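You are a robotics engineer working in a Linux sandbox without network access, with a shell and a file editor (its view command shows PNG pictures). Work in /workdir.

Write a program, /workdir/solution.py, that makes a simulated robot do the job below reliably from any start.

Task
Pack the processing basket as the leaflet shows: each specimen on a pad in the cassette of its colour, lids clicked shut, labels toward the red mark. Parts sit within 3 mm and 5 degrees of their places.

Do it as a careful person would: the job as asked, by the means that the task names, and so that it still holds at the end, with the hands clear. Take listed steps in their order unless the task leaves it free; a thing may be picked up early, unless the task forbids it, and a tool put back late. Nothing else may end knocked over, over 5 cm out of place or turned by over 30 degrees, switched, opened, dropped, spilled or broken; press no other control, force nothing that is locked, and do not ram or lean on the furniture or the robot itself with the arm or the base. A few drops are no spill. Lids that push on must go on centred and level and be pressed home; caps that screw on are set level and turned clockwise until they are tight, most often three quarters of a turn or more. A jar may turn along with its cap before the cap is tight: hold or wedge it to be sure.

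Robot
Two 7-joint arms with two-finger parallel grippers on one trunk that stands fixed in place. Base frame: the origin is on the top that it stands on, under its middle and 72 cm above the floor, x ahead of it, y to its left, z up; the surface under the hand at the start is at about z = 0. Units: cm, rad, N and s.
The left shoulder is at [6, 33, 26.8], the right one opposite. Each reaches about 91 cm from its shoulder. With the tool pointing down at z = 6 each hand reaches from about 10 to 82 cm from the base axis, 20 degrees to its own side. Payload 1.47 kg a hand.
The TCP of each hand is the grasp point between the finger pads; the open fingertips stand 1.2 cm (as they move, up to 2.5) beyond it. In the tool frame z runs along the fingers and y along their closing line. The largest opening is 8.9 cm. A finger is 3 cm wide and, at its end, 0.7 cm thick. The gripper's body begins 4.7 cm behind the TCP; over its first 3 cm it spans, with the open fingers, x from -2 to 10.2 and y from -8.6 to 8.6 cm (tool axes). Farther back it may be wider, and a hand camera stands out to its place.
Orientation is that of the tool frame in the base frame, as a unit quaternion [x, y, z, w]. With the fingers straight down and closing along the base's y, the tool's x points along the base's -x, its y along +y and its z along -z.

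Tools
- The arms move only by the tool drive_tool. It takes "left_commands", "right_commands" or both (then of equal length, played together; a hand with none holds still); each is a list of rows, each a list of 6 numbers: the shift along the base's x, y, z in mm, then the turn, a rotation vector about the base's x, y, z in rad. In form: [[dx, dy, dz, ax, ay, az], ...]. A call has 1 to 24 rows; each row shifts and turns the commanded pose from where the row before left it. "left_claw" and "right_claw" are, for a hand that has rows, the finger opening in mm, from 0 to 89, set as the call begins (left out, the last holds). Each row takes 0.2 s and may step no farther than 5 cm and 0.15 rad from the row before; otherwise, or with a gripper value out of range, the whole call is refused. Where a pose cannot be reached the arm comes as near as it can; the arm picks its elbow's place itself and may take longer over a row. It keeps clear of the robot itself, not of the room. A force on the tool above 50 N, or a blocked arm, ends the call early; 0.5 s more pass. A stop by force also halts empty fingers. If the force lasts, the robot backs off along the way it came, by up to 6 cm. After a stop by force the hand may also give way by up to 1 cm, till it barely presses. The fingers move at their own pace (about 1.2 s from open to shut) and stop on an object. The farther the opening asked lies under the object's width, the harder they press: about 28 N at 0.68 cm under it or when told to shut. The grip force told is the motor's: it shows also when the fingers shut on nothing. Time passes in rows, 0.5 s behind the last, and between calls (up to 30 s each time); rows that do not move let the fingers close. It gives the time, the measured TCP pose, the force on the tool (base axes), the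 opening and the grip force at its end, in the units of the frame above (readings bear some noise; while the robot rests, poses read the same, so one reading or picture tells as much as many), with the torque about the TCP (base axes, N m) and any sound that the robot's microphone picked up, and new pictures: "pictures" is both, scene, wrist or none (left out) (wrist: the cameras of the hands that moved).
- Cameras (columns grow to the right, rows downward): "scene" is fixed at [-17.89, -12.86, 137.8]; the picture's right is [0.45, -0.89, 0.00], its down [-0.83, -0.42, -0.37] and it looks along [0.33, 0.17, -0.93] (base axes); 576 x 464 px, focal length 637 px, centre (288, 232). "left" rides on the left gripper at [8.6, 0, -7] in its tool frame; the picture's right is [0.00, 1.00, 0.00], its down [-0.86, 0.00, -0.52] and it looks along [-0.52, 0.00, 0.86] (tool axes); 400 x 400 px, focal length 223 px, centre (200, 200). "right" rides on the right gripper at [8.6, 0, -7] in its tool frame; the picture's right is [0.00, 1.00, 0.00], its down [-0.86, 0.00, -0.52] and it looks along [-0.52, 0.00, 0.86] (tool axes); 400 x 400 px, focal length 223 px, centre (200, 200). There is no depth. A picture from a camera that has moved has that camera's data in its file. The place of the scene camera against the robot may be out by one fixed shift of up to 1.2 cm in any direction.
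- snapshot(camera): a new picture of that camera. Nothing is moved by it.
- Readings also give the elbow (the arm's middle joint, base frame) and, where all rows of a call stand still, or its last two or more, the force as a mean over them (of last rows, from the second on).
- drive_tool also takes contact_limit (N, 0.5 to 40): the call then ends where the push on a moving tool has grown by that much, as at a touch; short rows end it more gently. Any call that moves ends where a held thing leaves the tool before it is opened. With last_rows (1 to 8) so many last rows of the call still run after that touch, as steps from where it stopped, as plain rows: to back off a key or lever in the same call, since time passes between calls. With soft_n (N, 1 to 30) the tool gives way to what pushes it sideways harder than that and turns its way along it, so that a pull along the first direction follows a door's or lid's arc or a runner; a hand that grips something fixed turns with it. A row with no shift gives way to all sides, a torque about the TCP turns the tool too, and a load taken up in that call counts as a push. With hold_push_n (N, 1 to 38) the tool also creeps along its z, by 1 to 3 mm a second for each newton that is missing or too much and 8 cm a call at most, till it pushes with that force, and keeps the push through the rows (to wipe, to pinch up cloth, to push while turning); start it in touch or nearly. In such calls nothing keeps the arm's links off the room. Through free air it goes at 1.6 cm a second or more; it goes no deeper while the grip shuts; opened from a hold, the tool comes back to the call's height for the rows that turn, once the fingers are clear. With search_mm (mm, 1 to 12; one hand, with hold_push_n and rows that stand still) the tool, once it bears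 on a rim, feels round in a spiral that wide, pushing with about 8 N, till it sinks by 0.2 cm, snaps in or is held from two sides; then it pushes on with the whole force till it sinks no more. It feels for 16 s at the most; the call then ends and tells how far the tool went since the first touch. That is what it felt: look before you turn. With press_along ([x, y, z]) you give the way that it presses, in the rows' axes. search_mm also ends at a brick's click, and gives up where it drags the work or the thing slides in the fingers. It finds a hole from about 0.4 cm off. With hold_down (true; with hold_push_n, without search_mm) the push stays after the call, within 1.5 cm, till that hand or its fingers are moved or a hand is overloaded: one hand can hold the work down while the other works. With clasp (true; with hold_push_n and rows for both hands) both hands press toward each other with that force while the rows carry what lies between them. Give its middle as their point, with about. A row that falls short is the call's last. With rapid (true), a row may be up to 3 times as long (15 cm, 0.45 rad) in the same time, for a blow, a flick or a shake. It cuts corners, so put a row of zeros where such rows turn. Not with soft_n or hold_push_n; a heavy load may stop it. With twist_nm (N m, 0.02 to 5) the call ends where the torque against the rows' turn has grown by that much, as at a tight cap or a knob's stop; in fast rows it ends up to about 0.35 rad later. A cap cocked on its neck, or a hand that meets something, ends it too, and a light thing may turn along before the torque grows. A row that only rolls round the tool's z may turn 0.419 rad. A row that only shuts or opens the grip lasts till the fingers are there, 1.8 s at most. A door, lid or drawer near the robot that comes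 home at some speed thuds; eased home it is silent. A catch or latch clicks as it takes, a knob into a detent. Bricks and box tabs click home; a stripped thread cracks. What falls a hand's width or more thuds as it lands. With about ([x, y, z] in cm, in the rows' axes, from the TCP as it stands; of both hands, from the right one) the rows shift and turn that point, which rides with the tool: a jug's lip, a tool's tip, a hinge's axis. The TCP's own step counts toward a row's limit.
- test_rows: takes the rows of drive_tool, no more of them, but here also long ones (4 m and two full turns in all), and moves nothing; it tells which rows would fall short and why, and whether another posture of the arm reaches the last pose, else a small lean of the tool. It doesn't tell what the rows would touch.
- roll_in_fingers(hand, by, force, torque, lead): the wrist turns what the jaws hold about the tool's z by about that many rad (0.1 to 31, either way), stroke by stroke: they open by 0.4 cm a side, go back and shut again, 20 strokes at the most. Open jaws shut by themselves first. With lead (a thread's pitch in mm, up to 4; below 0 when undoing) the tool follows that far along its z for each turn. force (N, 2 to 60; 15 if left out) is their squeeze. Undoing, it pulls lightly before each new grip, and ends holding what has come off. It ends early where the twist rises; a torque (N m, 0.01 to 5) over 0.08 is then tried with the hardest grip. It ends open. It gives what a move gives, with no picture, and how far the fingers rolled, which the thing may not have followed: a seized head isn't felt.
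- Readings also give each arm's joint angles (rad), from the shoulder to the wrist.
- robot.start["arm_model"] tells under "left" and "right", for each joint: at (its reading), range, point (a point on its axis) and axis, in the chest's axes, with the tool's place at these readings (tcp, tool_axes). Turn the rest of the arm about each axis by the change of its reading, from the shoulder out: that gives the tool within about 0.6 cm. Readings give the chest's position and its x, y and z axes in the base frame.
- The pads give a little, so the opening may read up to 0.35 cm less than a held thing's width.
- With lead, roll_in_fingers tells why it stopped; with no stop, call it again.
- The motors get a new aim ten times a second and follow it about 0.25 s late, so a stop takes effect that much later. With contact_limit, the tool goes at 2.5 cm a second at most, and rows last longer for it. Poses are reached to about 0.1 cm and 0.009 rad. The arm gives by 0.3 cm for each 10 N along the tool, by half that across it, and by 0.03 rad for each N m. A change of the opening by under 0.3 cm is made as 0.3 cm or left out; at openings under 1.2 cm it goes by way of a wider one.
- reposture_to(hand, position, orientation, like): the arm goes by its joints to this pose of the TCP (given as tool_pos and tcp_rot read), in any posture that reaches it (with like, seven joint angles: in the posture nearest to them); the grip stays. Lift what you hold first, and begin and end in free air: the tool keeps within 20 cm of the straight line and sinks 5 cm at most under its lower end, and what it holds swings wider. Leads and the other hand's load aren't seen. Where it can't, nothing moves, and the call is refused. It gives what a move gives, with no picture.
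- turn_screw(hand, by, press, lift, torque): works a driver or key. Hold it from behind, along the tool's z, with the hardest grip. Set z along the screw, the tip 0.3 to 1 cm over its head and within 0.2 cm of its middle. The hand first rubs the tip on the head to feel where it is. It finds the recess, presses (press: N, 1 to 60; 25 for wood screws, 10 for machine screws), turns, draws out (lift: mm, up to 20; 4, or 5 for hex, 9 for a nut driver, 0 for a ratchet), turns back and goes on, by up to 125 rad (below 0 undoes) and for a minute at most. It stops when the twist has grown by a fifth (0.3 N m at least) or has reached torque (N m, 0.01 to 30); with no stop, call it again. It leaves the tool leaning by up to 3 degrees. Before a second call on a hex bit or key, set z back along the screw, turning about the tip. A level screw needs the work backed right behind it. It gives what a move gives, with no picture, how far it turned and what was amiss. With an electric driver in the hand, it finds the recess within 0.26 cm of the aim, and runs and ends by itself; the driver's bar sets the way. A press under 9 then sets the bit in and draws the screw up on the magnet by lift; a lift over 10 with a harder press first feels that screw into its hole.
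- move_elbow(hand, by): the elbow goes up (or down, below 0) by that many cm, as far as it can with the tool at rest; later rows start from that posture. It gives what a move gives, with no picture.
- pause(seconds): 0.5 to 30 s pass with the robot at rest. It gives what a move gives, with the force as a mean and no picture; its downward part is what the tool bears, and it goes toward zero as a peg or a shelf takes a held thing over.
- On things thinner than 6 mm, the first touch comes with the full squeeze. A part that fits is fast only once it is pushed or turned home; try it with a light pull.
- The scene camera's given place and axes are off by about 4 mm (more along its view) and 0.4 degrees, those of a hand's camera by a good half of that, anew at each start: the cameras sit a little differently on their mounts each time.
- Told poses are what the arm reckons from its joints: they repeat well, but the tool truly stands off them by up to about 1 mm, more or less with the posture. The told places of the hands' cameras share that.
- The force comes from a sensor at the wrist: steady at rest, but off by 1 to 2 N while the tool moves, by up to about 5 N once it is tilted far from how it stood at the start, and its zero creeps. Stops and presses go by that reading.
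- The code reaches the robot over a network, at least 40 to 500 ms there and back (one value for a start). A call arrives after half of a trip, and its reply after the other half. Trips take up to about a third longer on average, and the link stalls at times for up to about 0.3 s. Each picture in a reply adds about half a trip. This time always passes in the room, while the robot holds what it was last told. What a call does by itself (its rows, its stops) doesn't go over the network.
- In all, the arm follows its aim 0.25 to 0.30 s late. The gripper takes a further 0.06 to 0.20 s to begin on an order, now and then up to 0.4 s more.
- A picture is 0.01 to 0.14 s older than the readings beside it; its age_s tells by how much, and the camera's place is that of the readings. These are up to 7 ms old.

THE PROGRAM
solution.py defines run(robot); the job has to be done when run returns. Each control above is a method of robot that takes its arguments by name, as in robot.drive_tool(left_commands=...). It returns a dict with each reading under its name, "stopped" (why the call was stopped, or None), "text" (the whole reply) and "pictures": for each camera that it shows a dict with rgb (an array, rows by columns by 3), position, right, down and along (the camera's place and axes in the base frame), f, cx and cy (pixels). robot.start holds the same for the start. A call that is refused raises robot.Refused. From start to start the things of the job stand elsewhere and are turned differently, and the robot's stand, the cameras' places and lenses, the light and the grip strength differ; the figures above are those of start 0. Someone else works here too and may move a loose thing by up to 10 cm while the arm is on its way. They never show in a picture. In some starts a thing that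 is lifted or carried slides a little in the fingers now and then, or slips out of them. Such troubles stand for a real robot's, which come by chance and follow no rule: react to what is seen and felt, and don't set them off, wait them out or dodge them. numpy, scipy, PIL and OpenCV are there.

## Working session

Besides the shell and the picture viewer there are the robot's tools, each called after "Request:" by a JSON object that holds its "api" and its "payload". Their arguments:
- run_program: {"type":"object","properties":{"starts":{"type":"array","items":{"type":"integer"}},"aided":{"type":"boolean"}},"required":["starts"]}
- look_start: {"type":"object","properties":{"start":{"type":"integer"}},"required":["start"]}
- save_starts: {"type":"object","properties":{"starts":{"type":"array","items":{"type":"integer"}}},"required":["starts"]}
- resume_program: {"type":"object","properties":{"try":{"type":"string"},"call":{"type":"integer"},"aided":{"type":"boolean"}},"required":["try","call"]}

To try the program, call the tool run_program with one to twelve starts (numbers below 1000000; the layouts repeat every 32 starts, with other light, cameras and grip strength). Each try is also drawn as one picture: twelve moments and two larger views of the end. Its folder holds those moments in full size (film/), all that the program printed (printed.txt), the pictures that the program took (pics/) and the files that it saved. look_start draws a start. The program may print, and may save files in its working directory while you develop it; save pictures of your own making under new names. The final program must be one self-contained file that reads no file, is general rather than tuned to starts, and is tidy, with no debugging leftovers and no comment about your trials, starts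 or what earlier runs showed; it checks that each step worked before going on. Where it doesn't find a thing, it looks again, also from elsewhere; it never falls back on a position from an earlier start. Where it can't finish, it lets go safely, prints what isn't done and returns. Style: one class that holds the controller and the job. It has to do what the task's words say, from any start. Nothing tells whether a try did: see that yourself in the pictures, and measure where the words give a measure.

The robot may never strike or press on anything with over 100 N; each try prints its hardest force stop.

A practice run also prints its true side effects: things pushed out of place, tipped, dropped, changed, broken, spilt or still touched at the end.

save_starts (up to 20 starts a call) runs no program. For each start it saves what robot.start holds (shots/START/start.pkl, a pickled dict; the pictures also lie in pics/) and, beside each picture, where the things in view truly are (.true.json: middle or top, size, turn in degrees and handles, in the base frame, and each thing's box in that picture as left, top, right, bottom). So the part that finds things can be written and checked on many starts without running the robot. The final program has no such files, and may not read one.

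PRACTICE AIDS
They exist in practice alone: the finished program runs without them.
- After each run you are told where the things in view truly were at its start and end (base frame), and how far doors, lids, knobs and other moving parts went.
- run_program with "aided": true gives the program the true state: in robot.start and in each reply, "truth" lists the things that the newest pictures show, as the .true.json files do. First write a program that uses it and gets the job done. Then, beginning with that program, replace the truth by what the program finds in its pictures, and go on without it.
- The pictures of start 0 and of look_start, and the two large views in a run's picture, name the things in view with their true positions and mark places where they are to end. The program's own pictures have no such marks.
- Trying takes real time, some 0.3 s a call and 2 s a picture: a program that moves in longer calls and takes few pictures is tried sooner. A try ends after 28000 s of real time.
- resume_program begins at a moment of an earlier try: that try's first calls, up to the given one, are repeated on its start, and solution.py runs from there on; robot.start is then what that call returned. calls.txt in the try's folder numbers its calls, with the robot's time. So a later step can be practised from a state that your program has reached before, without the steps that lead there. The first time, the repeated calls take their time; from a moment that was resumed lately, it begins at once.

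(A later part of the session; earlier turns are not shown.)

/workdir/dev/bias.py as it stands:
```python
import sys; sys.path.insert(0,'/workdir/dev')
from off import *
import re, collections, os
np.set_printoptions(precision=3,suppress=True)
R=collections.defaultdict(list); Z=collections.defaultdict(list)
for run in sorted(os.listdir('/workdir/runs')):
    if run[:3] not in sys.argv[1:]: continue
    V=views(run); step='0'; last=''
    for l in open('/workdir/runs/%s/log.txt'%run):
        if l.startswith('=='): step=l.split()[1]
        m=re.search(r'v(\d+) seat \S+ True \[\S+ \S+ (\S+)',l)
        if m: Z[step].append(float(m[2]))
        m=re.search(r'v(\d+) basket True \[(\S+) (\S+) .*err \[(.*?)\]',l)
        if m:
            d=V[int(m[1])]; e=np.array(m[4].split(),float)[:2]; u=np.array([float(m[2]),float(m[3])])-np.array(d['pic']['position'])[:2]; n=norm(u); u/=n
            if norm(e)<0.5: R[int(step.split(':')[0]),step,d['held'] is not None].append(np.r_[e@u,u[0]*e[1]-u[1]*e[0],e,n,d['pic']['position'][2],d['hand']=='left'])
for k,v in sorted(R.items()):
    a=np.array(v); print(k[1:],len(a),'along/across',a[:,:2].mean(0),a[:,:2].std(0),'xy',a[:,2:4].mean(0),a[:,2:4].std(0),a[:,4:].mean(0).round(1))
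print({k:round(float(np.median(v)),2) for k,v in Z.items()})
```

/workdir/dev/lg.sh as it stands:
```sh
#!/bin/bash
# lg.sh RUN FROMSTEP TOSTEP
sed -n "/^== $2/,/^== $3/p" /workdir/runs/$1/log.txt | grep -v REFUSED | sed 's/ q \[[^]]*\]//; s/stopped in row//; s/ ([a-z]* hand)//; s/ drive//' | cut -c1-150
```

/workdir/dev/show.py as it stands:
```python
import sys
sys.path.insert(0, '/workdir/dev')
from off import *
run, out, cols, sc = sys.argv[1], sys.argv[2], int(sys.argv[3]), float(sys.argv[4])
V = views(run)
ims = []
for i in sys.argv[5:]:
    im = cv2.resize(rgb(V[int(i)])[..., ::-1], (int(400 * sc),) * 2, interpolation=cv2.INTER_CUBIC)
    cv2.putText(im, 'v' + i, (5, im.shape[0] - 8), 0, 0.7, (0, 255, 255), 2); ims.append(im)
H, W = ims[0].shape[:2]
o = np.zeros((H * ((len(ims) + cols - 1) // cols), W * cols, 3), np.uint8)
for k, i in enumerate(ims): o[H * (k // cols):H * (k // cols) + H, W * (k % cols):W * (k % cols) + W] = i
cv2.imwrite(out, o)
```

Request:
{"api": "run_program", "payload": {"starts": [65,96,98,100,103,105,108,113,118,121,124,125], "aided": true}}

```text
start 65: the program ran to its end; ended at 896 s after 628 calls; force stops 0; side effects: none; picture: runs/030_start65/film.png
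truly, at the start (base frame, cm): processing basket middle [23.9, 2.1, 3.9], turned -30.0 degrees; upper tier middle [43.6, 28.7, 1.7], turned -84.0 degrees; large cassette middle [31.6, 42.0, 1.3], turned -84.0 degrees; biopsy pad middle [26.7, -15.4, 1.3], turned -84.0 degrees; inked specimen middle [36.3, -30.5, 1.3], turned -84.0 degrees; large cassette middle [23.6, 21.5, 1.3], turned -84.0 degrees; biopsy pad middle [27.6, -23.4, 1.3], turned -84.0 degrees; inked specimen middle [34.5, -14.6, 1.3], turned -84.0 degrees; large cassette middle [21.5, 40.3, 1.3], turned -84.0 degrees; biopsy pad middle [28.5, -31.3, 1.3], turned -84.0 degrees; inked specimen middle [37.2, -38.4, 1.3], turned -84.0 degrees; large cassette middle [22.5, 30.9, 1.3], turned -84.0 degrees; biopsy pad middle [29.4, -39.3, 1.3], turned -84.0 degrees; inked specimen middle [35.4, -22.5, 1.3], turned -84.0 degrees; basket cover middle [33.4, 27.6, 1.8], turned -84.0 degrees; cassette lid middle [42.7, -13.6, 1.4], turned -84.0 degrees
truly, at the end (base frame, cm): processing basket middle [23.9, 2.1, 3.9], turned -30.0 degrees; upper tier middle [24.0, 2.2, 5.2], turned 150.0 degrees; basket cover middle [24.0, 2.1, 7.9], turned 150.0 degrees; cassette tray middle [32.8, 32.0, 0.5], turned -84.0 degrees; specimen tray middle [36.3, -26.4, 0.6], turned -84.0 degrees; towel middle [27.3, -71.2, 0.1], its own corners [[5.2, -57.8, 0.1], [8.3, -87.7, 0.2], [48.5, -84.1, 0.1], [45.4, -54.1, 0.1]], 100% lying open
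The basket is packed.
worst true: [('15:specimen', [0.1, 0.27, 0.08, 0.0, 0.0]), ('17:lid', [0.06, 0.14, 0.2, 0.0, 0.0])]
calls 626 refused 2 views 117 real 2056

start 96: the program ran to its end; ended at 1114 s after 622 calls; force stops 0; side effects: none; picture: runs/030_start96/film.png
truly, at the start (base frame, cm): processing basket middle [27.5, 13.2, 3.9], turned -102.0 degrees; upper tier middle [43.1, 37.8, 1.7], turned -91.0 degrees; large cassette middle [32.9, 52.4, 1.3], turned -91.0 degrees; biopsy pad middle [20.7, -3.9, 1.3], turned -91.0 degrees; inked specimen middle [28.2, -20.0, 1.3], turned -91.0 degrees; large cassette middle [22.3, 33.1, 1.3], turned -91.0 degrees; biopsy pad middle [20.5, -11.9, 1.3], turned -91.0 degrees; inked specimen middle [28.5, -4.0, 1.3], turned -91.0 degrees; large cassette middle [24.4, 53.0, 1.3], turned -168.0 degrees; biopsy pad middle [20.4, -19.9, 1.3], turned -91.0 degrees; inked specimen middle [28.1, -28.0, 1.3], turned -91.0 degrees; large cassette middle [22.5, 42.6, 1.3], turned -91.0 degrees; biopsy pad middle [20.3, -27.9, 1.3], turned -91.0 degrees; inked specimen middle [28.3, -12.0, 1.3], turned -91.0 degrees; basket cover middle [32.8, 37.9, 1.8], turned -91.0 degrees; cassette lid middle [36.8, -4.1, 1.4], turned -91.0 degrees
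truly, at the end (base frame, cm): processing basket middle [27.5, 13.2, 3.9], turned -102.0 degrees; upper tier middle [27.6, 13.3, 5.2], turned -102.0 degrees; basket cover middle [27.5, 13.3, 7.9], turned -102.0 degrees; cassette tray middle [32.8, 42.4, 0.5], turned -91.0 degrees; towel middle [14.1, -59.3, 0.1], its own corners [[-6.1, -43.1, 0.1], [-6.9, -73.2, 0.2], [33.4, -74.7, 0.1], [34.2, -44.6, 0.1]], 100% lying open; specimen tray middle [28.8, -16.0, 0.6], turned -91.0 degrees
The basket is packed.
worst true: [('14:specimen', [-0.17, 0.18, 0.08, 0.0, 0.0]), ('5:specimen', [-0.15, 0.08, -0.02, 0.0, 0.0])]
calls 621 refused 1 views 112 real 2466

start 98: the program ran to its end; ended at 943 s after 679 calls; force stops 0; side effects: none; picture: runs/030_start98/film.png
truly, at the start (base frame, cm): processing basket middle [24.7, 7.0, 3.9], turned -20.0 degrees; upper tier middle [40.1, 32.6, 1.7], turned -86.0 degrees; large cassette middle [28.7, 46.3, 1.3], turned -86.0 degrees; biopsy pad middle [21.7, -11.1, 1.3], turned -85.0 degrees; inked specimen middle [31.0, -26.2, 1.3], turned -85.0 degrees; large cassette middle [19.8, 26.2, 1.3], turned -86.0 degrees; biopsy pad middle [22.4, -19.0, 1.3], turned -85.0 degrees; inked specimen middle [29.5, -10.3, 1.3], turned -85.0 degrees; large cassette middle [18.5, 45.1, 1.3], turned -86.0 degrees; biopsy pad middle [23.2, -27.0, 1.3], turned -85.0 degrees; inked specimen middle [31.7, -34.2, 1.3], turned -85.0 degrees; large cassette middle [19.2, 35.6, 1.3], turned -86.0 degrees; biopsy pad middle [24.0, -34.9, 1.3], turned -85.0 degrees; inked specimen middle [30.2, -18.3, 1.3], turned -85.0 degrees; basket cover middle [29.9, 31.9, 1.8], turned -86.0 degrees; cassette lid middle [37.7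, -9.5, 1.4], turned -85.0 degrees
truly, at the end (base frame, cm): processing basket middle [24.7, 7.0, 3.9], turned -20.0 degrees; upper tier middle [24.7, 7.1, 5.2], turned 161.0 degrees; basket cover middle [24.6, 7.1, 7.9], turned 161.0 degrees; cassette tray middle [29.4, 36.4, 0.5], turned -86.0 degrees; towel middle [19.7, -66.6, 0.1], its own corners [[-1.8, -52.2, 0.1], [0.0, -82.3, 0.2], [40.3, -80.3, 0.1], [38.4, -50.3, 0.1]], 100% lying open; specimen tray middle [31.1, -22.2, 0.6], turned -85.0 degrees
The basket is packed.
worst true: [('17:lid', [-0.01, 0.09, 0.2, 1.0, 0.0]), ('3:pad', [-0.19, 0.02, 0.03, 1.0, 0.0])]
calls 678 refused 1 views 116 real 2180

start 100: the program ran to its end; ended at 2076 s after 836 calls; force stops 0; side effects: none; picture: runs/030_start100/film.png
truly, at the start (base frame, cm): processing basket middle [19.1, -3.0, 3.9], turned 71.0 degrees; upper tier middle [44.7, 24.1, 1.7], turned -92.0 degrees; large cassette middle [34.7, 38.8, 1.3], turned -92.0 degrees; biopsy pad middle [21.4, -20.5, 1.3], turned -92.0 degrees; inked specimen middle [28.6, -36.8, 1.3], turned -92.0 degrees; large cassette middle [23.9, 19.6, 1.3], turned -92.0 degrees; biopsy pad middle [21.1, -28.5, 1.3], turned -92.0 degrees; inked specimen middle [29.2, -20.8, 1.3], turned -92.0 degrees; large cassette middle [24.4, 38.6, 1.3], turned -92.0 degrees; biopsy pad middle [20.8, -36.5, 1.3], turned -92.0 degrees; inked specimen middle [28.2, -44.8, 1.3], turned -92.0 degrees; large cassette middle [24.9, 32.0, 1.3], turned -91.0 degrees; biopsy pad middle [20.5, -44.5, 1.3], turned -92.0 degrees; inked specimen middle [28.9, -28.8, 1.3], turned -92.0 degrees; basket cover middle [34.5, 24.3, 1.8], turned -92.0 degrees; cassette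 lid middle [37.5, -21.1, 1.4], turned -92.0 degrees
truly, at the end (base frame, cm): processing basket middle [19.1, -3.0, 3.9], turned 71.0 degrees; upper tier middle [19.2, -3.0, 5.2], turned -109.0 degrees; basket cover middle [19.1, -2.9, 7.9], turned -109.0 degrees; specimen tray middle [29.2, -32.8, 0.6], turned -92.0 degrees; cassette tray middle [34.5, 28.8, 0.5], turned -92.0 degrees
The basket is packed.
['8:lid left the fingers', '12:pad left the fingers']
worst true: [('3:pad', [-0.08, -0.19, 0.03, 0.0, 0.0]), ('14:specimen', [0.02, -0.15, 0.08, 0.0, 0.0])]
calls 836 refused 0 views 182 real 4936

start 103: the program ran to its end; ended at 1030 s after 670 calls; force stops 0; side effects: none; picture: runs/030_start103/film.png
truly, at the start (base frame, cm): processing basket middle [23.6, 6.6, 3.9], turned -105.0 degrees; upper tier middle [42.6, 33.2, 1.7], turned -90.0 degrees; large cassette middle [32.2, 47.7, 1.3], turned -90.0 degrees; biopsy pad middle [20.9, -11.1, 1.3], turned -90.0 degrees; inked specimen middle [28.8, -27.0, 1.3], turned -90.0 degrees; large cassette middle [21.9, 28.2, 1.3], turned -90.0 degrees; biopsy pad middle [21.0, -19.1, 1.3], turned -90.0 degrees; inked specimen middle [28.7, -11.0, 1.3], turned -90.0 degrees; large cassette middle [21.9, 47.2, 1.3], turned -90.0 degrees; biopsy pad middle [21.0, -27.1, 1.3], turned -90.0 degrees; inked specimen middle [28.9, -35.0, 1.3], turned -90.0 degrees; large cassette middle [21.9, 37.7, 1.3], turned -90.0 degrees; biopsy pad middle [21.1, -35.1, 1.3], turned -90.0 degrees; inked specimen middle [28.8, -19.0, 1.3], turned -90.0 degrees; basket cover middle [32.3, 33.2, 1.8], turned -90.0 degrees; cassette lid middle [37.0, -11.0, 1.4], turned -90.0 degrees
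truly, at the end (base frame, cm): processing basket middle [23.6, 6.6, 3.9], turned -105.0 degrees; upper tier middle [23.7, 6.6, 5.2], turned -105.0 degrees; basket cover middle [23.6, 6.6, 7.9], turned -105.0 degrees; cassette tray middle [32.2, 37.7, 0.5], turned -90.0 degrees; specimen tray middle [29.3, -23.0, 0.6], turned -90.0 degrees; towel middle [15.6, -66.6, 0.1], its own corners [[-5.0, -50.9, 0.1], [-5.1, -81.0, 0.2], [35.2, -81.6, 0.1], [35.3, -51.5, 0.1]], 100% lying open
The basket is packed.
worst true: [('9:tier', [0.07, 0.12, -0.1, 0.0, 0.0]), ('15:specimen', [-0.06, 0.12, 0.08, 0.0, 0.0])]
calls 668 refused 2 views 122 real 2367

start 105: the program ran to its end; ended at 1505 s after 816 calls; force stops 0; side effects: none; picture: runs/030_start105/film.png
truly, at the start (base frame, cm): processing basket middle [18.8, -5.0, 3.9], turned 75.0 degrees; upper tier middle [47.2, 12.7, 1.7], turned -101.0 degrees; large cassette middle [45.9, 28.2, 1.3], turned -1.0 degrees; biopsy pad middle [19.0, -24.9, 1.3], turned -102.0 degrees; inked specimen middle [23.3, -42.1, 1.3], turned -102.0 degrees; large cassette middle [25.9, 11.6, 1.3], turned -101.0 degrees; biopsy pad middle [17.3, -32.7, 1.3], turned -102.0 degrees; inked specimen middle [26.6, -26.5, 1.3], turned -102.0 degrees; large cassette middle [29.4, 30.3, 1.3], turned -101.0 degrees; biopsy pad middle [15.7, -40.5, 1.3], turned -102.0 degrees; inked specimen middle [21.6, -50.0, 1.3], turned -102.0 degrees; large cassette middle [27.7, 20.9, 1.3], turned -101.0 degrees; biopsy pad middle [14.0, -48.4, 1.3], turned -102.0 degrees; inked specimen middle [25.0, -34.3, 1.3], turned -102.0 degrees; basket cover middle [37.1, 14.6, 1.8], turned -101.0 degrees; cassette lid middle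 [34.7, -28.2, 1.4], turned -102.0 degrees
truly, at the end (base frame, cm): processing basket middle [18.8, -5.0, 3.9], turned 75.0 degrees; upper tier middle [18.9, -4.9, 5.2], turned 75.0 degrees; basket cover middle [18.8, -5.0, 7.9], turned -106.0 degrees; specimen tray middle [24.6, -38.3, 0.6], turned -102.0 degrees; cassette tray middle [37.8, 19.0, 0.5], turned -101.0 degrees; basket leaflet middle [59.2, -22.3, 13.3], turned -99.0 degrees
The basket is packed.
['4:pad left the fingers', '7:lid left the fingers', '7:lid left the fingers', '13:pad left the fingers', '16:lid left the fingers']
worst true: [('13:pad', [0.14, -0.24, 0.03, 0.0, 0.0]), ('16:lid', [0.04, -0.18, 0.2, 0.0, 0.0])]
calls 811 refused 5 views 142 real 3234

start 108: the program ran to its end; ended at 936 s after 635 calls; force stops 0; side effects: none; picture: runs/030_start108/film.png
truly, at the start (base frame, cm): processing basket middle [23.8, -5.5, 3.9], turned 8.0 degrees; upper tier middle [45.3, 16.9, 1.7], turned -91.0 degrees; large cassette middle [40.4, 33.5, 1.3], turned 89.0 degrees; biopsy pad middle [23.7, -26.9, 1.3], turned -91.0 degrees; inked specimen middle [31.1, -43.0, 1.3], turned -91.0 degrees; large cassette middle [24.5, 12.3, 1.3], turned -91.0 degrees; biopsy pad middle [23.5, -34.8, 1.3], turned -91.0 degrees; inked specimen middle [31.5, -27.0, 1.3], turned -91.0 degrees; large cassette middle [30.3, 33.6, 1.3], turned 86.0 degrees; biopsy pad middle [23.3, -42.8, 1.3], turned -91.0 degrees; inked specimen middle [30.9, -51.0, 1.3], turned -91.0 degrees; large cassette middle [24.7, 21.8, 1.3], turned -91.0 degrees; biopsy pad middle [23.1, -50.8, 1.3], turned -91.0 degrees; inked specimen middle [31.3, -35.0, 1.3], turned -91.0 degrees; basket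 cover middle [35.0, 17.1, 1.8], turned -91.0 degrees; cassette lid middle [39.8, -27.2, 1.4], turned -91.0 degrees
truly, at the end (base frame, cm): processing basket middle [23.8, -5.5, 3.9], turned 8.0 degrees; upper tier middle [23.9, -5.5, 5.2], turned 8.0 degrees; basket cover middle [23.9, -5.5, 7.9], turned 8.0 degrees; specimen tray middle [31.7, -39.0, 0.6], turned -91.0 degrees; cassette tray middle [35.0, 21.6, 0.5], turned -91.0 degrees
The basket is packed.
worst true: [('16:lid', [0.07, 0.12, 0.2, -0.0, 0.0]), ('17:lid', [0.13, -0.03, 0.2, -0.0, 0.0])]
calls 634 refused 1 views 115 real 2193

start 113: the program ran to its end; ended at 1214 s after 790 calls; force stops 0; side effects: none; picture: runs/030_start113/film.png
truly, at the start (base frame, cm): processing basket middle [24.7, 3.5, 3.9], turned -171.0 degrees; upper tier middle [41.6, 27.0, 1.7], turned -91.0 degrees; large cassette middle [36.5, 41.9, 1.3], turned 92.0 degrees; biopsy pad middle [19.4, -14.7, 1.3], turned -91.0 degrees; inked specimen middle [27.0, -30.8, 1.3], turned -91.0 degrees; large cassette middle [20.9, 22.3, 1.3], turned -91.0 degrees; biopsy pad middle [19.3, -22.7, 1.3], turned -91.0 degrees; inked specimen middle [27.2, -14.8, 1.3], turned -91.0 degrees; large cassette middle [21.1, 41.3, 1.3], turned -91.0 degrees; biopsy pad middle [19.2, -30.7, 1.3], turned -91.0 degrees; inked specimen middle [26.9, -38.8, 1.3], turned -91.0 degrees; large cassette middle [21.0, 31.8, 1.3], turned -91.0 degrees; inked specimen middle [27.1, -22.8, 1.3], turned -91.0 degrees; basket cover middle [31.3, 27.2, 1.8], turned -91.0 degrees; cassette lid middle [35.5, -14.9, 1.4], turned -91.0 degrees; cassette lid middle [35.4, -22.9, 1.4], turned -91.0 degrees
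truly, at the end (base frame, cm): processing basket middle [24.7, 3.5, 3.9], turned -171.0 degrees; upper tier middle [24.7, 3.5, 5.2], turned 9.0 degrees; basket cover middle [24.7, 3.5, 7.9], turned 9.0 degrees; cassette tray middle [31.3, 31.7, 0.5], turned -91.0 degrees; specimen tray middle [27.6, -26.8, 0.6], turned -91.0 degrees; towel middle [13.1, -70.1, 0.1], its own corners [[-7.2, -54.0, 0.1], [-7.8, -84.2, 0.2], [32.5, -85.5, 0.1], [33.1, -55.4, 0.1]], 100% lying open
The basket is packed.
['1:cassette left the fingers', '12:pad left the fingers']
worst true: [('3:pad', [-0.13, 0.12, 0.03, -1.0, 0.0]), ('15:specimen', [-0.03, 0.12, 0.08, -0.0, 0.0])]
calls 787 refused 3 views 133 real 2719

start 118: the program ran to its end; ended at 1005 s after 713 calls; force stops 0; side effects: none; picture: runs/030_start118/film.png
truly, at the start (base frame, cm): processing basket middle [18.9, -8.9, 3.9], turned -129.0 degrees; upper tier middle [46.1, 11.2, 1.7], turned -97.0 degrees; large cassette middle [37.6, 26.9, 1.3], turned -97.0 degrees; biopsy pad middle [19.2, -27.0, 1.3], turned -101.0 degrees; inked specimen middle [23.9, -44.1, 1.3], turned -101.0 degrees; large cassette middle [25.0, 8.8, 1.3], turned -97.0 degrees; biopsy pad middle [17.7, -34.8, 1.3], turned -101.0 degrees; inked specimen middle [26.9, -28.4, 1.3], turned -101.0 degrees; large cassette middle [27.3, 27.6, 1.3], turned -97.0 degrees; biopsy pad middle [16.2, -42.7, 1.3], turned -101.0 degrees; inked specimen middle [22.4, -52.0, 1.3], turned -101.0 degrees; large cassette middle [26.1, 18.2, 1.3], turned -97.0 degrees; biopsy pad middle [14.7, -50.5, 1.3], turned -101.0 degrees; inked specimen middle [25.4, -36.3, 1.3], turned -101.0 degrees; basket cover middle [35.9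, 12.4, 1.8], turned -97.0 degrees; cassette lid middle [35.0, -30.0, 1.4], turned -101.0 degrees
truly, at the end (base frame, cm): processing basket middle [18.9, -8.9, 3.9], turned -129.0 degrees; upper tier middle [18.9, -8.8, 5.2], turned -128.0 degrees; basket cover middle [18.9, -8.8, 7.9], turned -128.0 degrees; specimen tray middle [25.1, -40.3, 0.6], turned -101.0 degrees; cassette tray middle [36.3, 16.9, 0.5], turned -97.0 degrees
The basket is packed.
['7:lid left the fingers']
worst true: [('16:lid', [-0.03, -0.0, 0.2, 1.0, 0.0]), ('17:lid', [0.02, -0.02, 0.2, 1.0, 0.0])]
calls 712 refused 1 views 124 real 2324

start 121: the program ran to its end; ended at 1410 s after 815 calls; force stops 0; side effects: cs cover on the floor; picture: runs/030_start121/film.png
truly, at the start (base frame, cm): processing basket middle [50.2, 21.3, 3.9], turned -113.0 degrees; upper tier middle [77.4, 3.7, 1.7], turned -167.0 degrees; large cassette middle [89.1, 17.1, 1.3], turned -167.0 degrees; biopsy pad middle [33.3, 14.2, 1.3], turned -169.0 degrees; inked specimen middle [19.0, 3.5, 1.3], turned -169.0 degrees; large cassette middle [67.8, 22.7, 1.3], turned -167.0 degrees; biopsy pad middle [25.4, 12.7, 1.3], turned -169.0 degrees; inked specimen middle [34.7, 6.5, 1.3], turned -169.0 degrees; large cassette middle [86.3, 27.0, 1.3], turned -167.0 degrees; biopsy pad middle [17.5, 11.2, 1.3], turned -169.0 degrees; inked specimen middle [11.1, 2.1, 1.3], turned -169.0 degrees; large cassette middle [77.0, 24.8, 1.3], turned -167.0 degrees; biopsy pad middle [9.7, 9.7, 1.3], turned -169.0 degrees; inked specimen middle [26.8, 5.0, 1.3], turned -169.0 degrees; basket cover middle [75.0, 13.7, 1.8], turned -167.0 degrees; cassette lid middle [36.2, -1.7, 1.4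], turned -169.0 degrees
truly, at the end (base frame, cm): processing basket middle [50.2, 21.3, 3.9], turned -113.0 degrees; upper tier middle [50.3, 21.3, 5.2], turned -112.0 degrees; large cassette middle [51.9, 25.1, 5.2], turned -112.0 degrees; large cassette middle [48.7, 17.5, 5.2], turned -113.0 degrees; basket cover middle [11.3, 58.9, -70.6], turned 36.0 degrees; cassette lid middle [52.5, 24.9, 6.1], turned -113.0 degrees; cassette lid middle [49.3, 17.3, 6.1], turned -112.0 degrees; specimen tray middle [23.0, 3.8, 0.6], turned -169.0 degrees
Stopped, as no cover was found that could be taken. Not packed: cover
['12:pad left the fingers']
worst true: [('15:specimen', [-0.01, 0.22, 0.08, 0.0, 0.0]), ('4:pad', [-0.11, 0.18, 0.03, 1.0, 0.0])]
calls 807 refused 8 views 155 real 3032

start 124: the program ran to its end; ended at 1086 s after 664 calls; force stops 1, the hardest at 64 N; side effects: none; picture: runs/030_start124/film.png
truly, at the start (base frame, cm): processing basket middle [24.5, -0.8, 3.9], turned -91.0 degrees; upper tier middle [43.8, 26.0, 1.7], turned -90.0 degrees; large cassette middle [33.3, 40.4, 1.3], turned -90.0 degrees; biopsy pad middle [21.7, -16.9, 1.3], turned -91.0 degrees; inked specimen middle [29.2, -33.0, 1.3], turned -91.0 degrees; large cassette middle [23.1, 20.9, 1.3], turned -90.0 degrees; biopsy pad middle [21.6, -24.9, 1.3], turned -91.0 degrees; inked specimen middle [29.5, -17.0, 1.3], turned -91.0 degrees; large cassette middle [23.0, 39.9, 1.3], turned -90.0 degrees; biopsy pad middle [21.4, -32.9, 1.3], turned -91.0 degrees; inked specimen middle [29.1, -41.0, 1.3], turned -91.0 degrees; large cassette middle [23.0, 30.4, 1.3], turned -90.0 degrees; biopsy pad middle [21.3, -40.9, 1.3], turned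 -91.0 degrees; inked specimen middle [29.4, -25.0, 1.3], turned -91.0 degrees; basket cover middle [33.5, 25.9, 1.8], turned -90.0 degrees; cassette lid middle [37.8, -17.2, 1.4], turned -91.0 degrees
truly, at the end (base frame, cm): processing basket middle [24.5, -0.8, 3.9], turned -91.0 degrees; upper tier middle [24.6, -0.8, 5.2], turned 89.0 degrees; basket cover middle [24.6, -0.8, 7.9], turned -91.0 degrees; cassette tray middle [33.3, 30.4, 0.5], turned -90.0 degrees; specimen tray middle [29.8, -29.0, 0.6], turned -91.0 degrees; towel middle [15.1, -72.3, 0.1], its own corners [[-5.1, -56.1, 0.1], [-5.8, -86.2, 0.2], [34.4, -87.8, 0.1], [35.2, -57.7, 0.1]], 100% lying open
The basket is packed.
['4:pad left the fingers']
worst true: [('4:pad', [0.09, 0.02, 0.03, 0.0, 180.0]), ('14:specimen', [0.08, 0.18, 0.08, 0.0, 0.0])]
calls 664 refused 0 views 119 real 2462

start 125: the program ran to its end; ended at 1095 s after 689 calls; force stops 0; side effects: none; picture: runs/030_start125/film.png
truly, at the start (base frame, cm): processing basket middle [23.7, 2.2, 3.9], turned 113.0 degrees; upper tier middle [44.7, 26.8, 1.7], turned -87.0 degrees; large cassette middle [33.4, 40.7, 1.3], turned -87.0 degrees; biopsy pad middle [25.8, -15.3, 1.3], turned -86.0 degrees; inked specimen middle [34.7, -30.8, 1.3], turned -86.0 degrees; large cassette middle [24.3, 20.6, 1.3], turned -87.0 degrees; biopsy pad middle [26.3, -23.3, 1.3], turned -86.0 degrees; inked specimen middle [33.6, -14.8, 1.3], turned -86.0 degrees; large cassette middle [23.2, 39.5, 1.3], turned -87.0 degrees; biopsy pad middle [26.9, -31.3, 1.3], turned -86.0 degrees; inked specimen middle [35.2, -38.8, 1.3], turned -86.0 degrees; large cassette middle [23.8, 28.7, 1.3], turned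 128.0 degrees; biopsy pad middle [27.4, -39.3, 1.3], turned -86.0 degrees; inked specimen middle [34.1, -22.8, 1.3], turned -86.0 degrees; basket cover middle [34.4, 26.2, 1.8], turned -87.0 degrees; cassette lid middle [41.9, -14.3, 1.4], turned -86.0 degrees
truly, at the end (base frame, cm): processing basket middle [23.7, 2.2, 3.9], turned 113.0 degrees; upper tier middle [23.8, 2.3, 5.2], turned -68.0 degrees; basket cover middle [23.8, 2.2, 7.9], turned -67.0 degrees; cassette tray middle [34.0, 30.7, 0.5], turned -87.0 degrees; specimen tray middle [34.9, -26.7, 0.6], turned -86.0 degrees; towel middle [23.9, -71.1, 0.1], its own corners [[2.4, -56.7, 0.1], [4.2, -86.7, 0.2], [44.4, -84.9, 0.1], [42.7, -54.8, 0.1]], 100% lying open
The basket is packed.
['4:pad left the fingers', '13:pad left the fingers']
worst true: [('15:specimen', [-0.0, -0.22, 0.08, 0.0, 0.0]), ('11:cassette', [-0.06, -0.2, 0.05, 0.0, 0.0])]
calls 689 refused 0 views 126 real 2536
```

```bash
cd /workdir && sed -n "/^== 18:cover/,\$p" runs/030_start121/log.txt | cut -c1-200 | head -30; echo ------; grep -n -i "force on\|above\|block" runs/030_start124/log.txt | cut -c1-300 | head -5; dev/lg.sh 030_start124 4:pad 5:spec | grep -v "detect\|both" | head -40
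```

```text
== 18:cover None #673 t=1095.4 real=2421
  v127 detect cover None 30 ['[74.91 13.77 0.41 y13.3 t0.3]']
  #677 drive left t 1111.0 [68.07, 17.3, 24.0] F [0.8, 0.4, -0.5] w 2.69 0.1 q [ 0.2  0.6  0.   1.1 -0.   1.4 -2.8]   
*   v130 spots 18:cover left 5 ['[42.60 56.82 0.00 y-124.5 t0.0]'] 22s
*   hover #686 18:cover left (0, 0) cost 3.6 [73.50 13.38 13.98 y13.3 t11.3] [ 0.3  0.8 -0.   1.2 -0.1  1.  -2.5] 58s
  v131 inspect 18:cover True [74.89 13.75 0.40 y13.2 t0.0] err [-0.11  0.05 -0.  ] yaw 0.2 tilt 0 (210/210)
  v132 both [74.89 13.74 0.47 y13.3 t0.4] err [-0.11  0.05  0.07] yaw 0.3 tilt 0 (366/369)
  #693 drive left t 1140.0 [75.39, 13.86, 4.17] F [1.1, 0.3, -0.6] w 1.4 20.7 q [ 0.3  1.  -0.   1.2 -0.1  0.8 -2.5]   
  #702 drive left t 1159.1 [42.32, 56.39, 3.76] F [0.7, 0.3, -1.6] w 1.4 21.1 q [-0.6  0.3 -0.   2.2  0.1  0.8  0.3]  stopped in row 7 (left hand): TOUCH 
  #703 drive left t 1160.5 [42.32, 56.4, 3.59] F [0.7, 0.5, -1.3] w 1.4 21.2 q [-0.6  0.3 -0.   2.2  0.1  0.8  0.3]  stopped in row 3 (left hand): TOUCH 
  #704 drive left t 1161.7 [42.35, 56.41, 3.49] F [0.7, 0.6, -1.4] w 1.4 21.3 q [-0.6  0.3 -0.   2.2  0.1  0.8  0.3]  stopped in row 2 (left hand): TOUCH 
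  #705 drive left t 1163.1 [42.35, 56.41, 3.51] F [0.7, 0.3, -0.3] w 1.96 0.1 q [-0.6  0.3 -0.   2.2  0.1  0.8  0.3] thud  
*   set aside #706 18:cover [42.65 56.81 -0.28 y-124.7 t0.2] 
  #708 drive left t 1167.8 [43.47, 58.17, 14.09] F [0.8, 0.3, -0.4] w 2.62 0.0 q [-0.6  0.2 -0.   2.1  0.1  1.1  0.3]   
  hover #711 18:cover left (0, 0) cost 0.0 [42.67 56.86 13.02 y55.3 t0.2] [-0.6  0.   0.1  2.3  0.   0.8 -2.8] 15s
  v133 detect cover None 13 []
*   v133 inspect 18:cover False [42.65 56.81 -0.28 y-124.7 t0.2] err [31.35 -2.08 71.72] yaw 19.3 tilt 0 (1/200)
  v133 detect cover None 3 []
*   v141 examine 18:cover [42.65 56.81 -0.28 y-124.7 t0.2] -> False  err [31.35 -2.08 71.72] yaw 19.3 tilt 0 168s
*   make_room #728 18:cover False
  v142 detect cover None 30 []
  v143 detect cover None 30 []
  v144 detect cover None 30 []
  v145 detect cover None 30 []
  v146 detect cover None 30 []
  #743 REFUSED reposture_to it found no way there; nothing moved right [ 0.1  6.8 28. ] [-0.7 -0.4  2.2  1.6 -2.8 -1.4  2.9] from [-0.7 -0.4  0.8  2.5 -2.8 -0.9  2.7]
*   refused #743 18:cover False
  v147 detect cover None 30 []
  #750 REFUSED reposture_to it found no way there; nothing moved left [-4.3  5.1 28. ] [ 1.9 -0.6  0.   2.4 -0.   1.3  0. ] from [-0.5 -0.8 -0.   2.5 -0.   1.4  0. ]
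*   refused #750 18:cover False
------
108:  #154 drive right t 262.0 [32.03, -29.58, 3.58] F [-7.8, -1.2, 16.2] w 4.44 15.0 q [-0.1 -0.3  0.2  3.1 -0.9  0.2 -0.4]  stopped in row 1 (right hand): the force on the tool passed its limit at 64 N (the readings are from after the stop) 
== 4:pad teal #117 t=189.9 real=430
  #118 right t 192.2 [20.29, 3.28, 12.97] F [0.0, 0.0, -0.1] w 5.45 0.1   
  hover #121 4:pad right (0, 0) cost 0.0 [21.42 -40.83 13.00 y179.7 t0.0] [-1.3 -0.4  0.6  2.7 -2.8 -0.8  2.2] 18s
  v28 inspect 4:pad True [21.30 -40.88 1.10 y-90.9 t0.0] err [0.   0.02 0.  ] yaw 0.1 tilt 0 (44/44)
  #127 right t 209.8 [21.33, -40.84, 3.65] F [0.0, -0.1, 0.5] w 4.39 18.5   
  #132 repos right t 219.7 [31.83, -23.26, 13.12] F [-0.2, 0.5, 0.4] w 3.91 0.0  stopped: the held thing left the tool 
* SETBACK #133 v30 4:pad the pad left the fingers
*   around [('lid', '[37.51 -33.11 1.09 y-90.9 t0.1]'), ('lid', '[37.64 -25.12 1.13 y-91.2 t0.3]'), ('specimen', '[29.24 -33.01 1.00 y-90.9 t0.3]'), (
*   v31 examine 4:pad [31.86 -23.26 10.57 y102.0 t0.0] -> [33.40 -29.15 1.20 y-8.4 t18.7]  err [ 0.04  0.04 -0.11] yaw 1.6 tilt 160 31s
*   v32 spots 4:pad right 8 ['[40.09 -7.81 0.00 y-90.9 t0.0]'] 10s
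  #144 right t 246.2 [46.15, -20.59, 23.97] F [-0.4, -0.1, 0.3] w 5.4 0.0   
*   hover #147 4:pad right (0, 0) cost 4.5 [29.21 -27.94 14.65 y-100.1 t18.9] [ 0.3 -1.1  0.2  3.1 -0.2  0.9 -0.9] 21s
  #152 right t 259.2 [32.41, -29.64, 3.72] F [-2.8, -1.0, 6.0] w 5.45 0.9   7: TOUCH 
  #153 right t 260.3 [32.39, -29.64, 3.68] F [-4.2, -1.2, 8.5] w 5.47 1.7   1: TOUCH 
  #154 right t 262.0 [32.03, -29.58, 3.58] F [-7.8, -1.2, 16.2] w 4.44 15.0   1: the force on the tool passed its limit at 64 N (the readings are from
  #162 right t 278.1 [39.72, -8.08, 2.76] F [-0.4, -0.9, 1.5] w 4.44 14.9   8: TOUCH 
  #163 right t 279.3 [39.72, -8.07, 2.77] F [-0.5, -0.8, 1.1] w 4.44 14.6   2: TOUCH 
  #164 right t 280.7 [39.72, -8.07, 2.76] F [-0.3, -0.4, 0.6] w 5.11 0.2   
*   set aside #165 4:pad [40.15 -7.91 -0.02 y-90.6 t0.2] 
  #167 right t 285.4 [41.72, -8.72, 13.95] F [0.0, -0.4, 0.4] w 5.4 0.1   
  hover #170 4:pad right (0, 0) cost 0.0 [40.19 -7.88 13.02 y-0.6 t0.2] [ 0.5 -0.   0.1  2.4 -0.   0.8 -2.5] 17s
  v35 inspect 4:pad True [40.26 -7.94 0.00 y-86.9 t0.0] err [0.06 0.06 0.  ] yaw 0.1 tilt 180 (44/44)
  #177 right t 302.3 [40.29, -8.0, 2.5] F [-0.2, -0.6, 0.8] w 4.37 17.7   
  v37 hold 4:pad [0.08 0.00 0.17 y0.1 t0.4] err [-0.06  0.04 -0.19] yaw -0.4 tilt 180 (28/28)
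  v37 basket True [24.54 -0.83 0.02 y-91.1 t0.2] err [ 0.04 -0.01 -0.03] yaw -0.1 tilt 0 (101/101)
  v38 hold 4:pad [0.14 -0.00 0.17 y0.1 t1.5] err [-0.02  0.01 -0.13] yaw -0.3 tilt 179 (28/28)
  #187 right t 320.3 [24.96, -4.98, 5.96] F [-0.7, -0.5, 2.4] w 4.37 17.4   8: TOUCH 
  #188 right t 321.6 [24.96, -4.96, 5.94] F [-0.1, -0.3, 1.4] w 4.37 17.6   3: TOUCH 
  lower 4:pad True 6 [0.03 0.04 0.08]
  #189 right t 322.8 [24.94, -5.01, 5.94] F [0.0, -0.3, 0.4] w 5.04 0.1   
  v39 basket True [24.54 -0.84 0.01 y-91.1 t0.0] err [ 0.04 -0.04 -0.04] yaw -0.1 tilt 0 (41/41)
  v39 seat 4:pad True [-0.04 0.08 -0.04 y0.3 t0.0] err [ 0.05  0.   -0.06] yaw -0.1 tilt 180 (33/34)
  TRUE 4:pad [  0.09   0.02   0.03   0.   180.  ]
== 5:specimen yellow #194 t=327.5 real=764
```

```bash
cd /workdir && for r in 65 96 98 100 103 105 108 113 118 125; do echo "--- $r"; grep "^\*" runs/030_start$r/log.txt | grep -v "calls\|around\|refused\|lower 9:tier True 9\|spots\|hold.*specimen" | cut -c1-150 | head -30; done
```

```text
--- 65
*   v63 examine 9:tier [24.48 2.92 4.04 y150.6 t0.6] -> [23.98 2.12 4.09 y-29.5 t0.0]  err [0.08 0.02 0.19] yaw 0.5 tilt 0 12s
*   hover #353 11:cassette left (0, 0) cost 3.6 [24.88 31.13 14.00 y-173.3 t11.5] [-0.1 -0.8  0.2  2.9  0.2  1.2  0. ] 54s
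*   set aside #369 11:cassette [38.73 10.42 0.00 y-83.4 t0.0] 
*   lower 18:cover True 21 [-0.06  0.06 -0.05]
--- 96
--- 98
*   v63 examine 9:tier [24.97 7.94 4.00 y160.4 t0.7] -> [24.65 6.99 4.08 y-19.7 t0.0]  err [-0.05 -0.01  0.18] yaw -0.7 tilt 0 13s
*   slide #515 14:specimen [0.03 0.17 0.00 y-0.0 t0.0] [-0.04  0.19  0.08  0.    0.  ]
*   slide #554 15:specimen [0.07 0.19 0.00 y-0.0 t0.0] [0.05 0.22 0.08 0.   0.  ]
*   lower 18:cover True 16 [ 0.01 -0.09 -0.02]
--- 100
* SETBACK #256 v53 8:lid the lid left the fingers
*   v54 examine 8:lid [16.87 2.07 10.47 y82.2 t0.2] -> [17.14 -6.75 3.04 y-108.5 t0.0]   11s
*   hover FAILED #260 8:lid [17.14 -6.75 3.04 y-108.5 t0.0] 0s
*   v62 examine 8:lid [17.14 -6.75 3.04 y-108.5 t0.0] -> False   369s
*   v70 examine 8:lid [17.14 -6.75 3.04 y-108.5 t0.0] -> False   378s
*   v78 examine 8:lid [17.14 -6.75 3.04 y-108.5 t0.0] -> False   357s
*   v86 examine 8:lid [17.14 -6.75 3.04 y-108.5 t0.0] -> False   391s
*   v94 examine 8:lid [17.14 -6.75 3.04 y-108.5 t0.0] -> False   377s
*   v102 examine 8:lid [17.14 -6.75 3.04 y-108.5 t0.0] -> [19.27 -3.05 -0.22 y-108.7 t49.4] UPTURNED  363s
*   hover FAILED #356 8:lid [19.27 -3.05 -0.22 y-108.7 t49.4] 0s
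*   v110 examine 8:lid [19.27 -3.05 -0.22 y-108.7 t49.4] -> [12.00 7.25 0.00 y-165.6 t0.0] UPTURNED  361s
*   set aside #411 8:lid [33.85 4.38 0.24 y87.7 t0.1] 
* SETBACK #582 v139 12:pad the pad left the fingers
*   v140 examine 12:pad [22.03 -14.33 10.87 y-96.6 t0.6] -> [22.93 -16.72 0.83 y-88.8 t12.1]  err [-0.07  0.04  0.02] yaw 0.2 tilt 10 25s
*   hover #595 12:pad right (1, 0) cost 5.1 [23.16 -17.88 13.10 y-88.8 t1.1] [ 0.7 -0.8 -0.   3.   0.   1.  -0.9] 12s
*   set aside #610 12:pad [33.89 -9.93 -0.02 y-92.4 t0.2] 
--- 103
*   hover #65 2:cassette left (0, 0) cost 3.6 [24.09 28.30 14.00 y-179.9 t11.5] [ 0.  -0.8  0.2  2.9  0.2  1.2  0.1] 45s
*   set aside #81 2:cassette [38.68 16.57 0.02 y-96.0 t0.0] 
*   close_on failed #451 13:pad (88/88)
*   close_on failed #460 13:pad (88/88)
*   hover #466 13:pad right (1, 0) cost 5.1 [20.91 -17.49 14.00 y-89.7 t11.5] [ 0.8 -0.7  0.1  2.9 -0.1  1.1 -0.7] 19s
*   set aside #481 13:pad [37.98 0.03 0.04 y-89.7 t0.0] 
--- 105
* SETBACK #133 v31 4:pad the pad left the fingers
*   v32 examine 4:pad [26.30 -7.45 10.69 y-167.0 t0.7] -> [30.30 -12.16 0.00 y-13.1 t0.0]  err [0.1  0.04 0.  ] yaw 0.9 tilt 0 34s
* SETBACK #248 v53 7:lid the lid left the fingers
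*   v54 examine 7:lid [31.44 -21.09 10.77 y-3.7 t1.0] -> [31.98 -14.70 0.00 y-144.7 t0.0]  err [-2.72 13.5  -1.1 ] yaw -42.7 tilt 0 19s
* SETBACK #264 v57 7:lid the lid left the fingers
*   v58 examine 7:lid [32.00 -14.77 10.53 y-144.8 t0.3] -> [31.22 -14.72 0.00 y-142.5 t0.0]  err [-3.48 13.48 -1.1 ] yaw -40.5 tilt 0 13s
*   hover #436 12:pad right (0, -1) cost 4.0 [17.34 -40.98 13.00 y168.9 t0.0] [-1.3 -0.6  0.4  2.8 -2.8 -0.9  2.2] 33s
*   hover #447 12:pad right (0, -1) cost 4.6 [18.84 -41.17 14.00 y168.1 t11.5] [-0.9 -1.1  0.4  3.   0.3  1.4 -0.6] 27s
*   set aside #468 12:pad [41.13 -46.29 0.09 y-11.7 t0.2] 
*   hover #516 13:pad right (0, 0) cost 4.0 [20.47 -33.45 14.75 y168.9 t20.1] [ 1.2 -0.4 -1.1  2.6  2.9 -1.1 -2.6] 59s
* SETBACK #524 v99 13:pad the pad left the fingers
*   v100 examine 13:pad [18.07 -32.82 3.42 y-101.6 t0.1] -> [18.24 -32.51 1.10 y-97.2 t0.0]  err [ 0.04 -0.01  0.  ] yaw 0.8 tilt 0 125s
*   hover #574 13:pad right (0, 0) cost 3.6 [19.79 -32.71 14.00 y172.8 t11.5] [ 0.9 -0.4 -0.8  2.7  2.9 -1.  -2.6] 67s
*   set aside #593 13:pad [32.95 -12.08 -0.04 y-101.8 t0.2] 
* SETBACK #705 v123 16:lid the lid left the fingers
*   v124 examine 16:lid [19.78 -10.43 11.24 y-104.2 t0.8] -> [20.03 -10.26 6.30 y-99.9 t6.4]  err [-14.7   17.94   5.2 ] yaw 2.1 tilt 0 16s
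--- 108
*   slide #466 14:specimen [-0.10 -0.27 0.00 y-0.0 t0.0] [-0.   -0.38  0.08  0.    0.  ]
*   lower 18:cover True 33 [-0.07 -0.08 -0.03]
--- 113
* SETBACK #40 v14 1:cassette the cassette left the fingers
*   v15 examine 1:cassette [39.58 33.75 10.33 y112.2 t0.4] -> [37.67 38.08 1.94 y89.7 t35.2]  err [-0.03  0.07  0.04] yaw 0.7 tilt 36 18s
*   lower 10:cassette True 10 [ 0.05 -0.09  0.08]
* SETBACK #457 v83 12:pad the pad left the fingers
*   v84 examine 12:pad [28.33 -13.24 13.47 y-107.9 t0.1] -> [18.86 -7.59 0.43 y-56.0 t11.5]  err [-0.04  0.05 -0.08] yaw -1.0 tilt 9 29s
*   hover #470 12:pad right (1, 1) cost 6.1 [20.06 -7.28 13.46 y124.0 t5.3] [ 1.  -0.4  0.   2.7  0.1  0.9  2. ] 14s
*   set aside #489 12:pad [40.79 0.09 -0.01 y179.3 t0.2] 
*   hover #498 12:pad right (0, -1) cost 4.0 [40.80 -1.60 13.01 y-90.7 t0.2] [ 0.7  0.1  0.   2.2 -0.   0.8 -0.8] 23s
*   set aside #514 12:pad [45.78 -12.39 -0.02 y179.5 t0.1] 
*   hover #569 13:pad right (0, 0) cost 3.6 [20.57 -30.64 14.00 y178.5 t11.5] [ 1.1 -0.4 -0.8  2.6  2.9 -1.  -2.6] 80s
*   set aside #590 13:pad [40.83 -3.31 -0.01 y134.7 t0.2] 
*   lower 18:cover True 9 [-0.   -0.02 -0.  ]
--- 118
*   hover #103 3:pad right (0, 0) cost 3.6 [19.33 -35.02 14.00 y170.9 t11.5] [ 0.8 -0.4 -0.7  2.7  2.9 -1.  -2.7] 54s
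*   set aside #122 3:pad [34.05 -16.56 0.06 y-98.9 t0.1] 
*   hover #164 4:pad right (0, -1) cost 4.0 [18.00 -42.91 13.00 y170.9 t0.0] [-1.4 -0.5  0.5  2.8 -2.8 -0.9  2.1] 29s
*   set aside #182 4:pad [44.07 -37.86 0.01 y-10.9 t0.1] 
* SETBACK #286 v54 7:lid the lid left the fingers
*   v55 examine 7:lid [34.93 -18.81 10.54 y-8.4 t0.7] -> [33.57 -16.36 0.00 y-147.6 t0.0]  err [-1.43 13.64 -1.1 ] yaw -46.6 tilt 0 17s
*   v73 examine 9:tier [19.71 -9.44 4.02 y51.4 t0.5] -> [18.96 -8.90 4.05 y-128.5 t0.0]  err [0.06 0.   0.15] yaw -0.5 tilt 0 12s
*   lower 18:cover True 23 [-0.1  -0.18  0.02]
--- 125
* SETBACK #122 v30 4:pad the pad left the fingers
*   v31 examine 4:pad [26.33 -23.30 10.48 y-85.9 t0.3] -> [27.06 -23.29 1.10 y-88.0 t0.0]  err [0.06 0.01 0.  ] yaw -0.0 tilt 0 12s
*   slide #183 5:specimen [-0.06 0.17 0.00 y-0.0 t0.0] [-0.03  0.12 -0.02  0.    0.  ]
*   lower 9:tier True 15 [-0.03 -0.    0.18]
* SETBACK #462 v87 13:pad the pad left the fingers
*   v88 examine 13:pad [20.83 0.13 12.20 y-68.9 t0.8] -> [22.32 -1.13 6.30 y-68.8 t7.3]  err [ 0.05 -0.02  0.  ] yaw 0.2 tilt 6 9s
*   hover #471 13:pad right (0, -1) cost 4.6 [24.26 -0.56 15.63 y-158.9 t4.4] [ 1.  -0.3  0.   2.6 -0.   0.8  0.7] 16s
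*   set aside #489 13:pad [39.52 1.35 0.09 y94.0 t0.3] 
*   slide #548 14:specimen [-0.12 -0.15 0.00 y0.0 t0.0] [-0.18 -0.24  0.08  0.    0.  ]
```

```bash
cd /workdir && python3 dev/show.py 030_start121 /tmp/a.png 4 1.0 128 129 130 133 && dev/lg.sh 030_start108 18:cover 19 | grep -v TOUCH | tail -9; grep -h "seat 9:tier\|TRUE 9:tier" runs/030_*/log.txt | cut -c1-120; python3 dev/bias.py 030 | grep "10:cas\|14:spec\|18:cov" | cut -c1-160
```

```text
  #589 left t 875.2 [35.03, 17.11, 4.02] F [0.3, -0.5, -0.2] w 1.41 23.3   
  v112 hold 18:cover [0.14 -0.07 -0.02 y-0.0 t0.2] err [-0.01 -0.    0.04] yaw -0.5 tilt 0 (125/125)
  v112 basket True [23.92 -5.44 0.02 y7.8 t0.2] err [ 0.12  0.07 -0.03] yaw -0.2 tilt 0 (126/128)
  v113 hold 18:cover [0.10 0.00 -0.05 y0.1 t0.1] err [ 0.03 -0.05  0.12] yaw -0.5 tilt 0 (122/123)
*   lower 18:cover True 33 [-0.07 -0.08 -0.03]
  #628 left t 928.3 [23.76, -5.5, 10.14] F [0.3, 0.3, -0.1] w 2.04 0.1   
  v114 seat 18:cover True [-0.10 -0.04 -0.09 y-0.2 t0.3] err [-0.07  0.03  0.03] yaw -0.3 tilt 0 (187/187)
  TRUE 18:cover [ 0.1  -0.01 -0.1   0.    0.  ]
* calls 634 refused 1 views 115 real 2193
  v124 seat 9:tier True [0.02 -0.03 0.07 y0.0 t0.1] err [-0.02  0.08  0.14] yaw 0.2 tilt 0 (164/164)
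  TRUE 9:tier [ 0.03 -0.09 -0.1   0.    0.  ]
  v64 seat 9:tier True [0.04 0.06 0.11 y-0.0 t0.1] err [-0.05  0.02  0.15] yaw 0.2 tilt 0 (164/165)
  TRUE 9:tier [ 0.07  0.12 -0.1   0.    0.  ]
  v74 seat 9:tier True [0.03 -0.04 0.07 y0.3 t0.6] err [-0.02  0.04  0.14] yaw -0.3 tilt 0 (168/168)
  TRUE 9:tier [ 0.03 -0.1  -0.1   0.    0.  ]
  v62 seat 9:tier True [-0.09 0.02 0.16 y0.0 t0.3] err [-0.01  0.05  0.12] yaw -0.3 tilt 0 (167/167)
  TRUE 9:tier [-0.1   0.01 -0.1   0.    0.  ]
  v68 seat 9:tier True [-0.06 0.02 0.04 y0.3 t0.2] err [0.09 0.03 0.15] yaw 0.4 tilt 0 (167/168)
  TRUE 9:tier [ 0.  -0.  -0.1  0.   0. ]
  v71 seat 9:tier True [0.03 1.01 0.09 y-0.0 t0.9] err [ 0.8  -0.53  0.12] yaw -0.6 tilt 0 (177/180)
  TRUE 9:tier [ 0.   0.  -0.1  1.   0. ]
  v71 seat 9:tier True [-0.04 -0.05 0.06 y0.2 t0.3] err [-0.2   0.03  0.09] yaw -0.5 tilt 0 (164/164)
  TRUE 9:tier [-0.09 -0.04 -0.1   1.    0.  ]
  v68 seat 9:tier True [-0.01 0.03 0.12 y-0.1 t0.1] err [ 0.05 -0.03  0.16] yaw -0.3 tilt 0 (161/161)
  TRUE 9:tier [-0.   0.  -0.1  0.   0. ]
  v66 seat 9:tier True [0.01 -0.01 0.09 y0.1 t0.4] err [-0.01  0.03  0.14] yaw 0.5 tilt 0 (175/175)
  TRUE 9:tier [ 0.05 -0.13 -0.1  -1.    0.  ]
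  v61 seat 9:tier True [-0.00 0.97 0.08 y0.2 t0.5] err [0.57 0.81 0.14] yaw 0.6 tilt 0 (174/176)
  TRUE 9:tier [ 0.   0.  -0.1  0.   0. ]
  v61 seat 9:tier True [-0.05 0.02 0.13 y0.2 t0.3] err [-0.04  0.01  0.13] yaw -0.0 tilt 0 (171/171)
  TRUE 9:tier [-0.1  -0.02 -0.1   0.    0.  ]
  v61 seat 9:tier True [-0.00 1.00 0.06 y0.1 t0.7] err [0.26 0.93 0.1 ] yaw -0.6 tilt 0 (173/176)
  TRUE 9:tier [ 0.   0.  -0.1  1.   0. ]
('10:cassette', False) 12 along/across [ 0.024 -0.029] [0.059 0.064] xy [0.019 0.008] [0.072 0.059] [ 5.4 19.9  1. ]
('10:cassette', True) 12 along/across [ 0.029 -0.034] [0.056 0.066] xy [0.007 0.023] [0.078 0.054] [ 5.5 20.1  1. ]
('14:specimen', False) 15 along/across [ 0.006 -0.034] [0.077 0.075] xy [0.023 0.041] [0.082 0.062] [ 5.3 21.   0.1]
('14:specimen', True) 12 along/across [ 0.012 -0.035] [0.056 0.074] xy [0.01  0.037] [0.073 0.056] [ 5.6 21.   0.1]
('18:cover', True) 11 along/across [ 0.001 -0.024] [0.092 0.089] xy [0.054 0.075] [0.068 0.063] [13.2 22.8  1. ]
{'1:cassette': 0.1, '2:cassette': 0.03, '3:pad': 0.02, '4:pad': 0.0, '5:specimen': 0.0, '6:specimen': 0.0, '7:lid': 0.09, '8:lid': 0.11, '9:tier': 0.08, '10:cas
```

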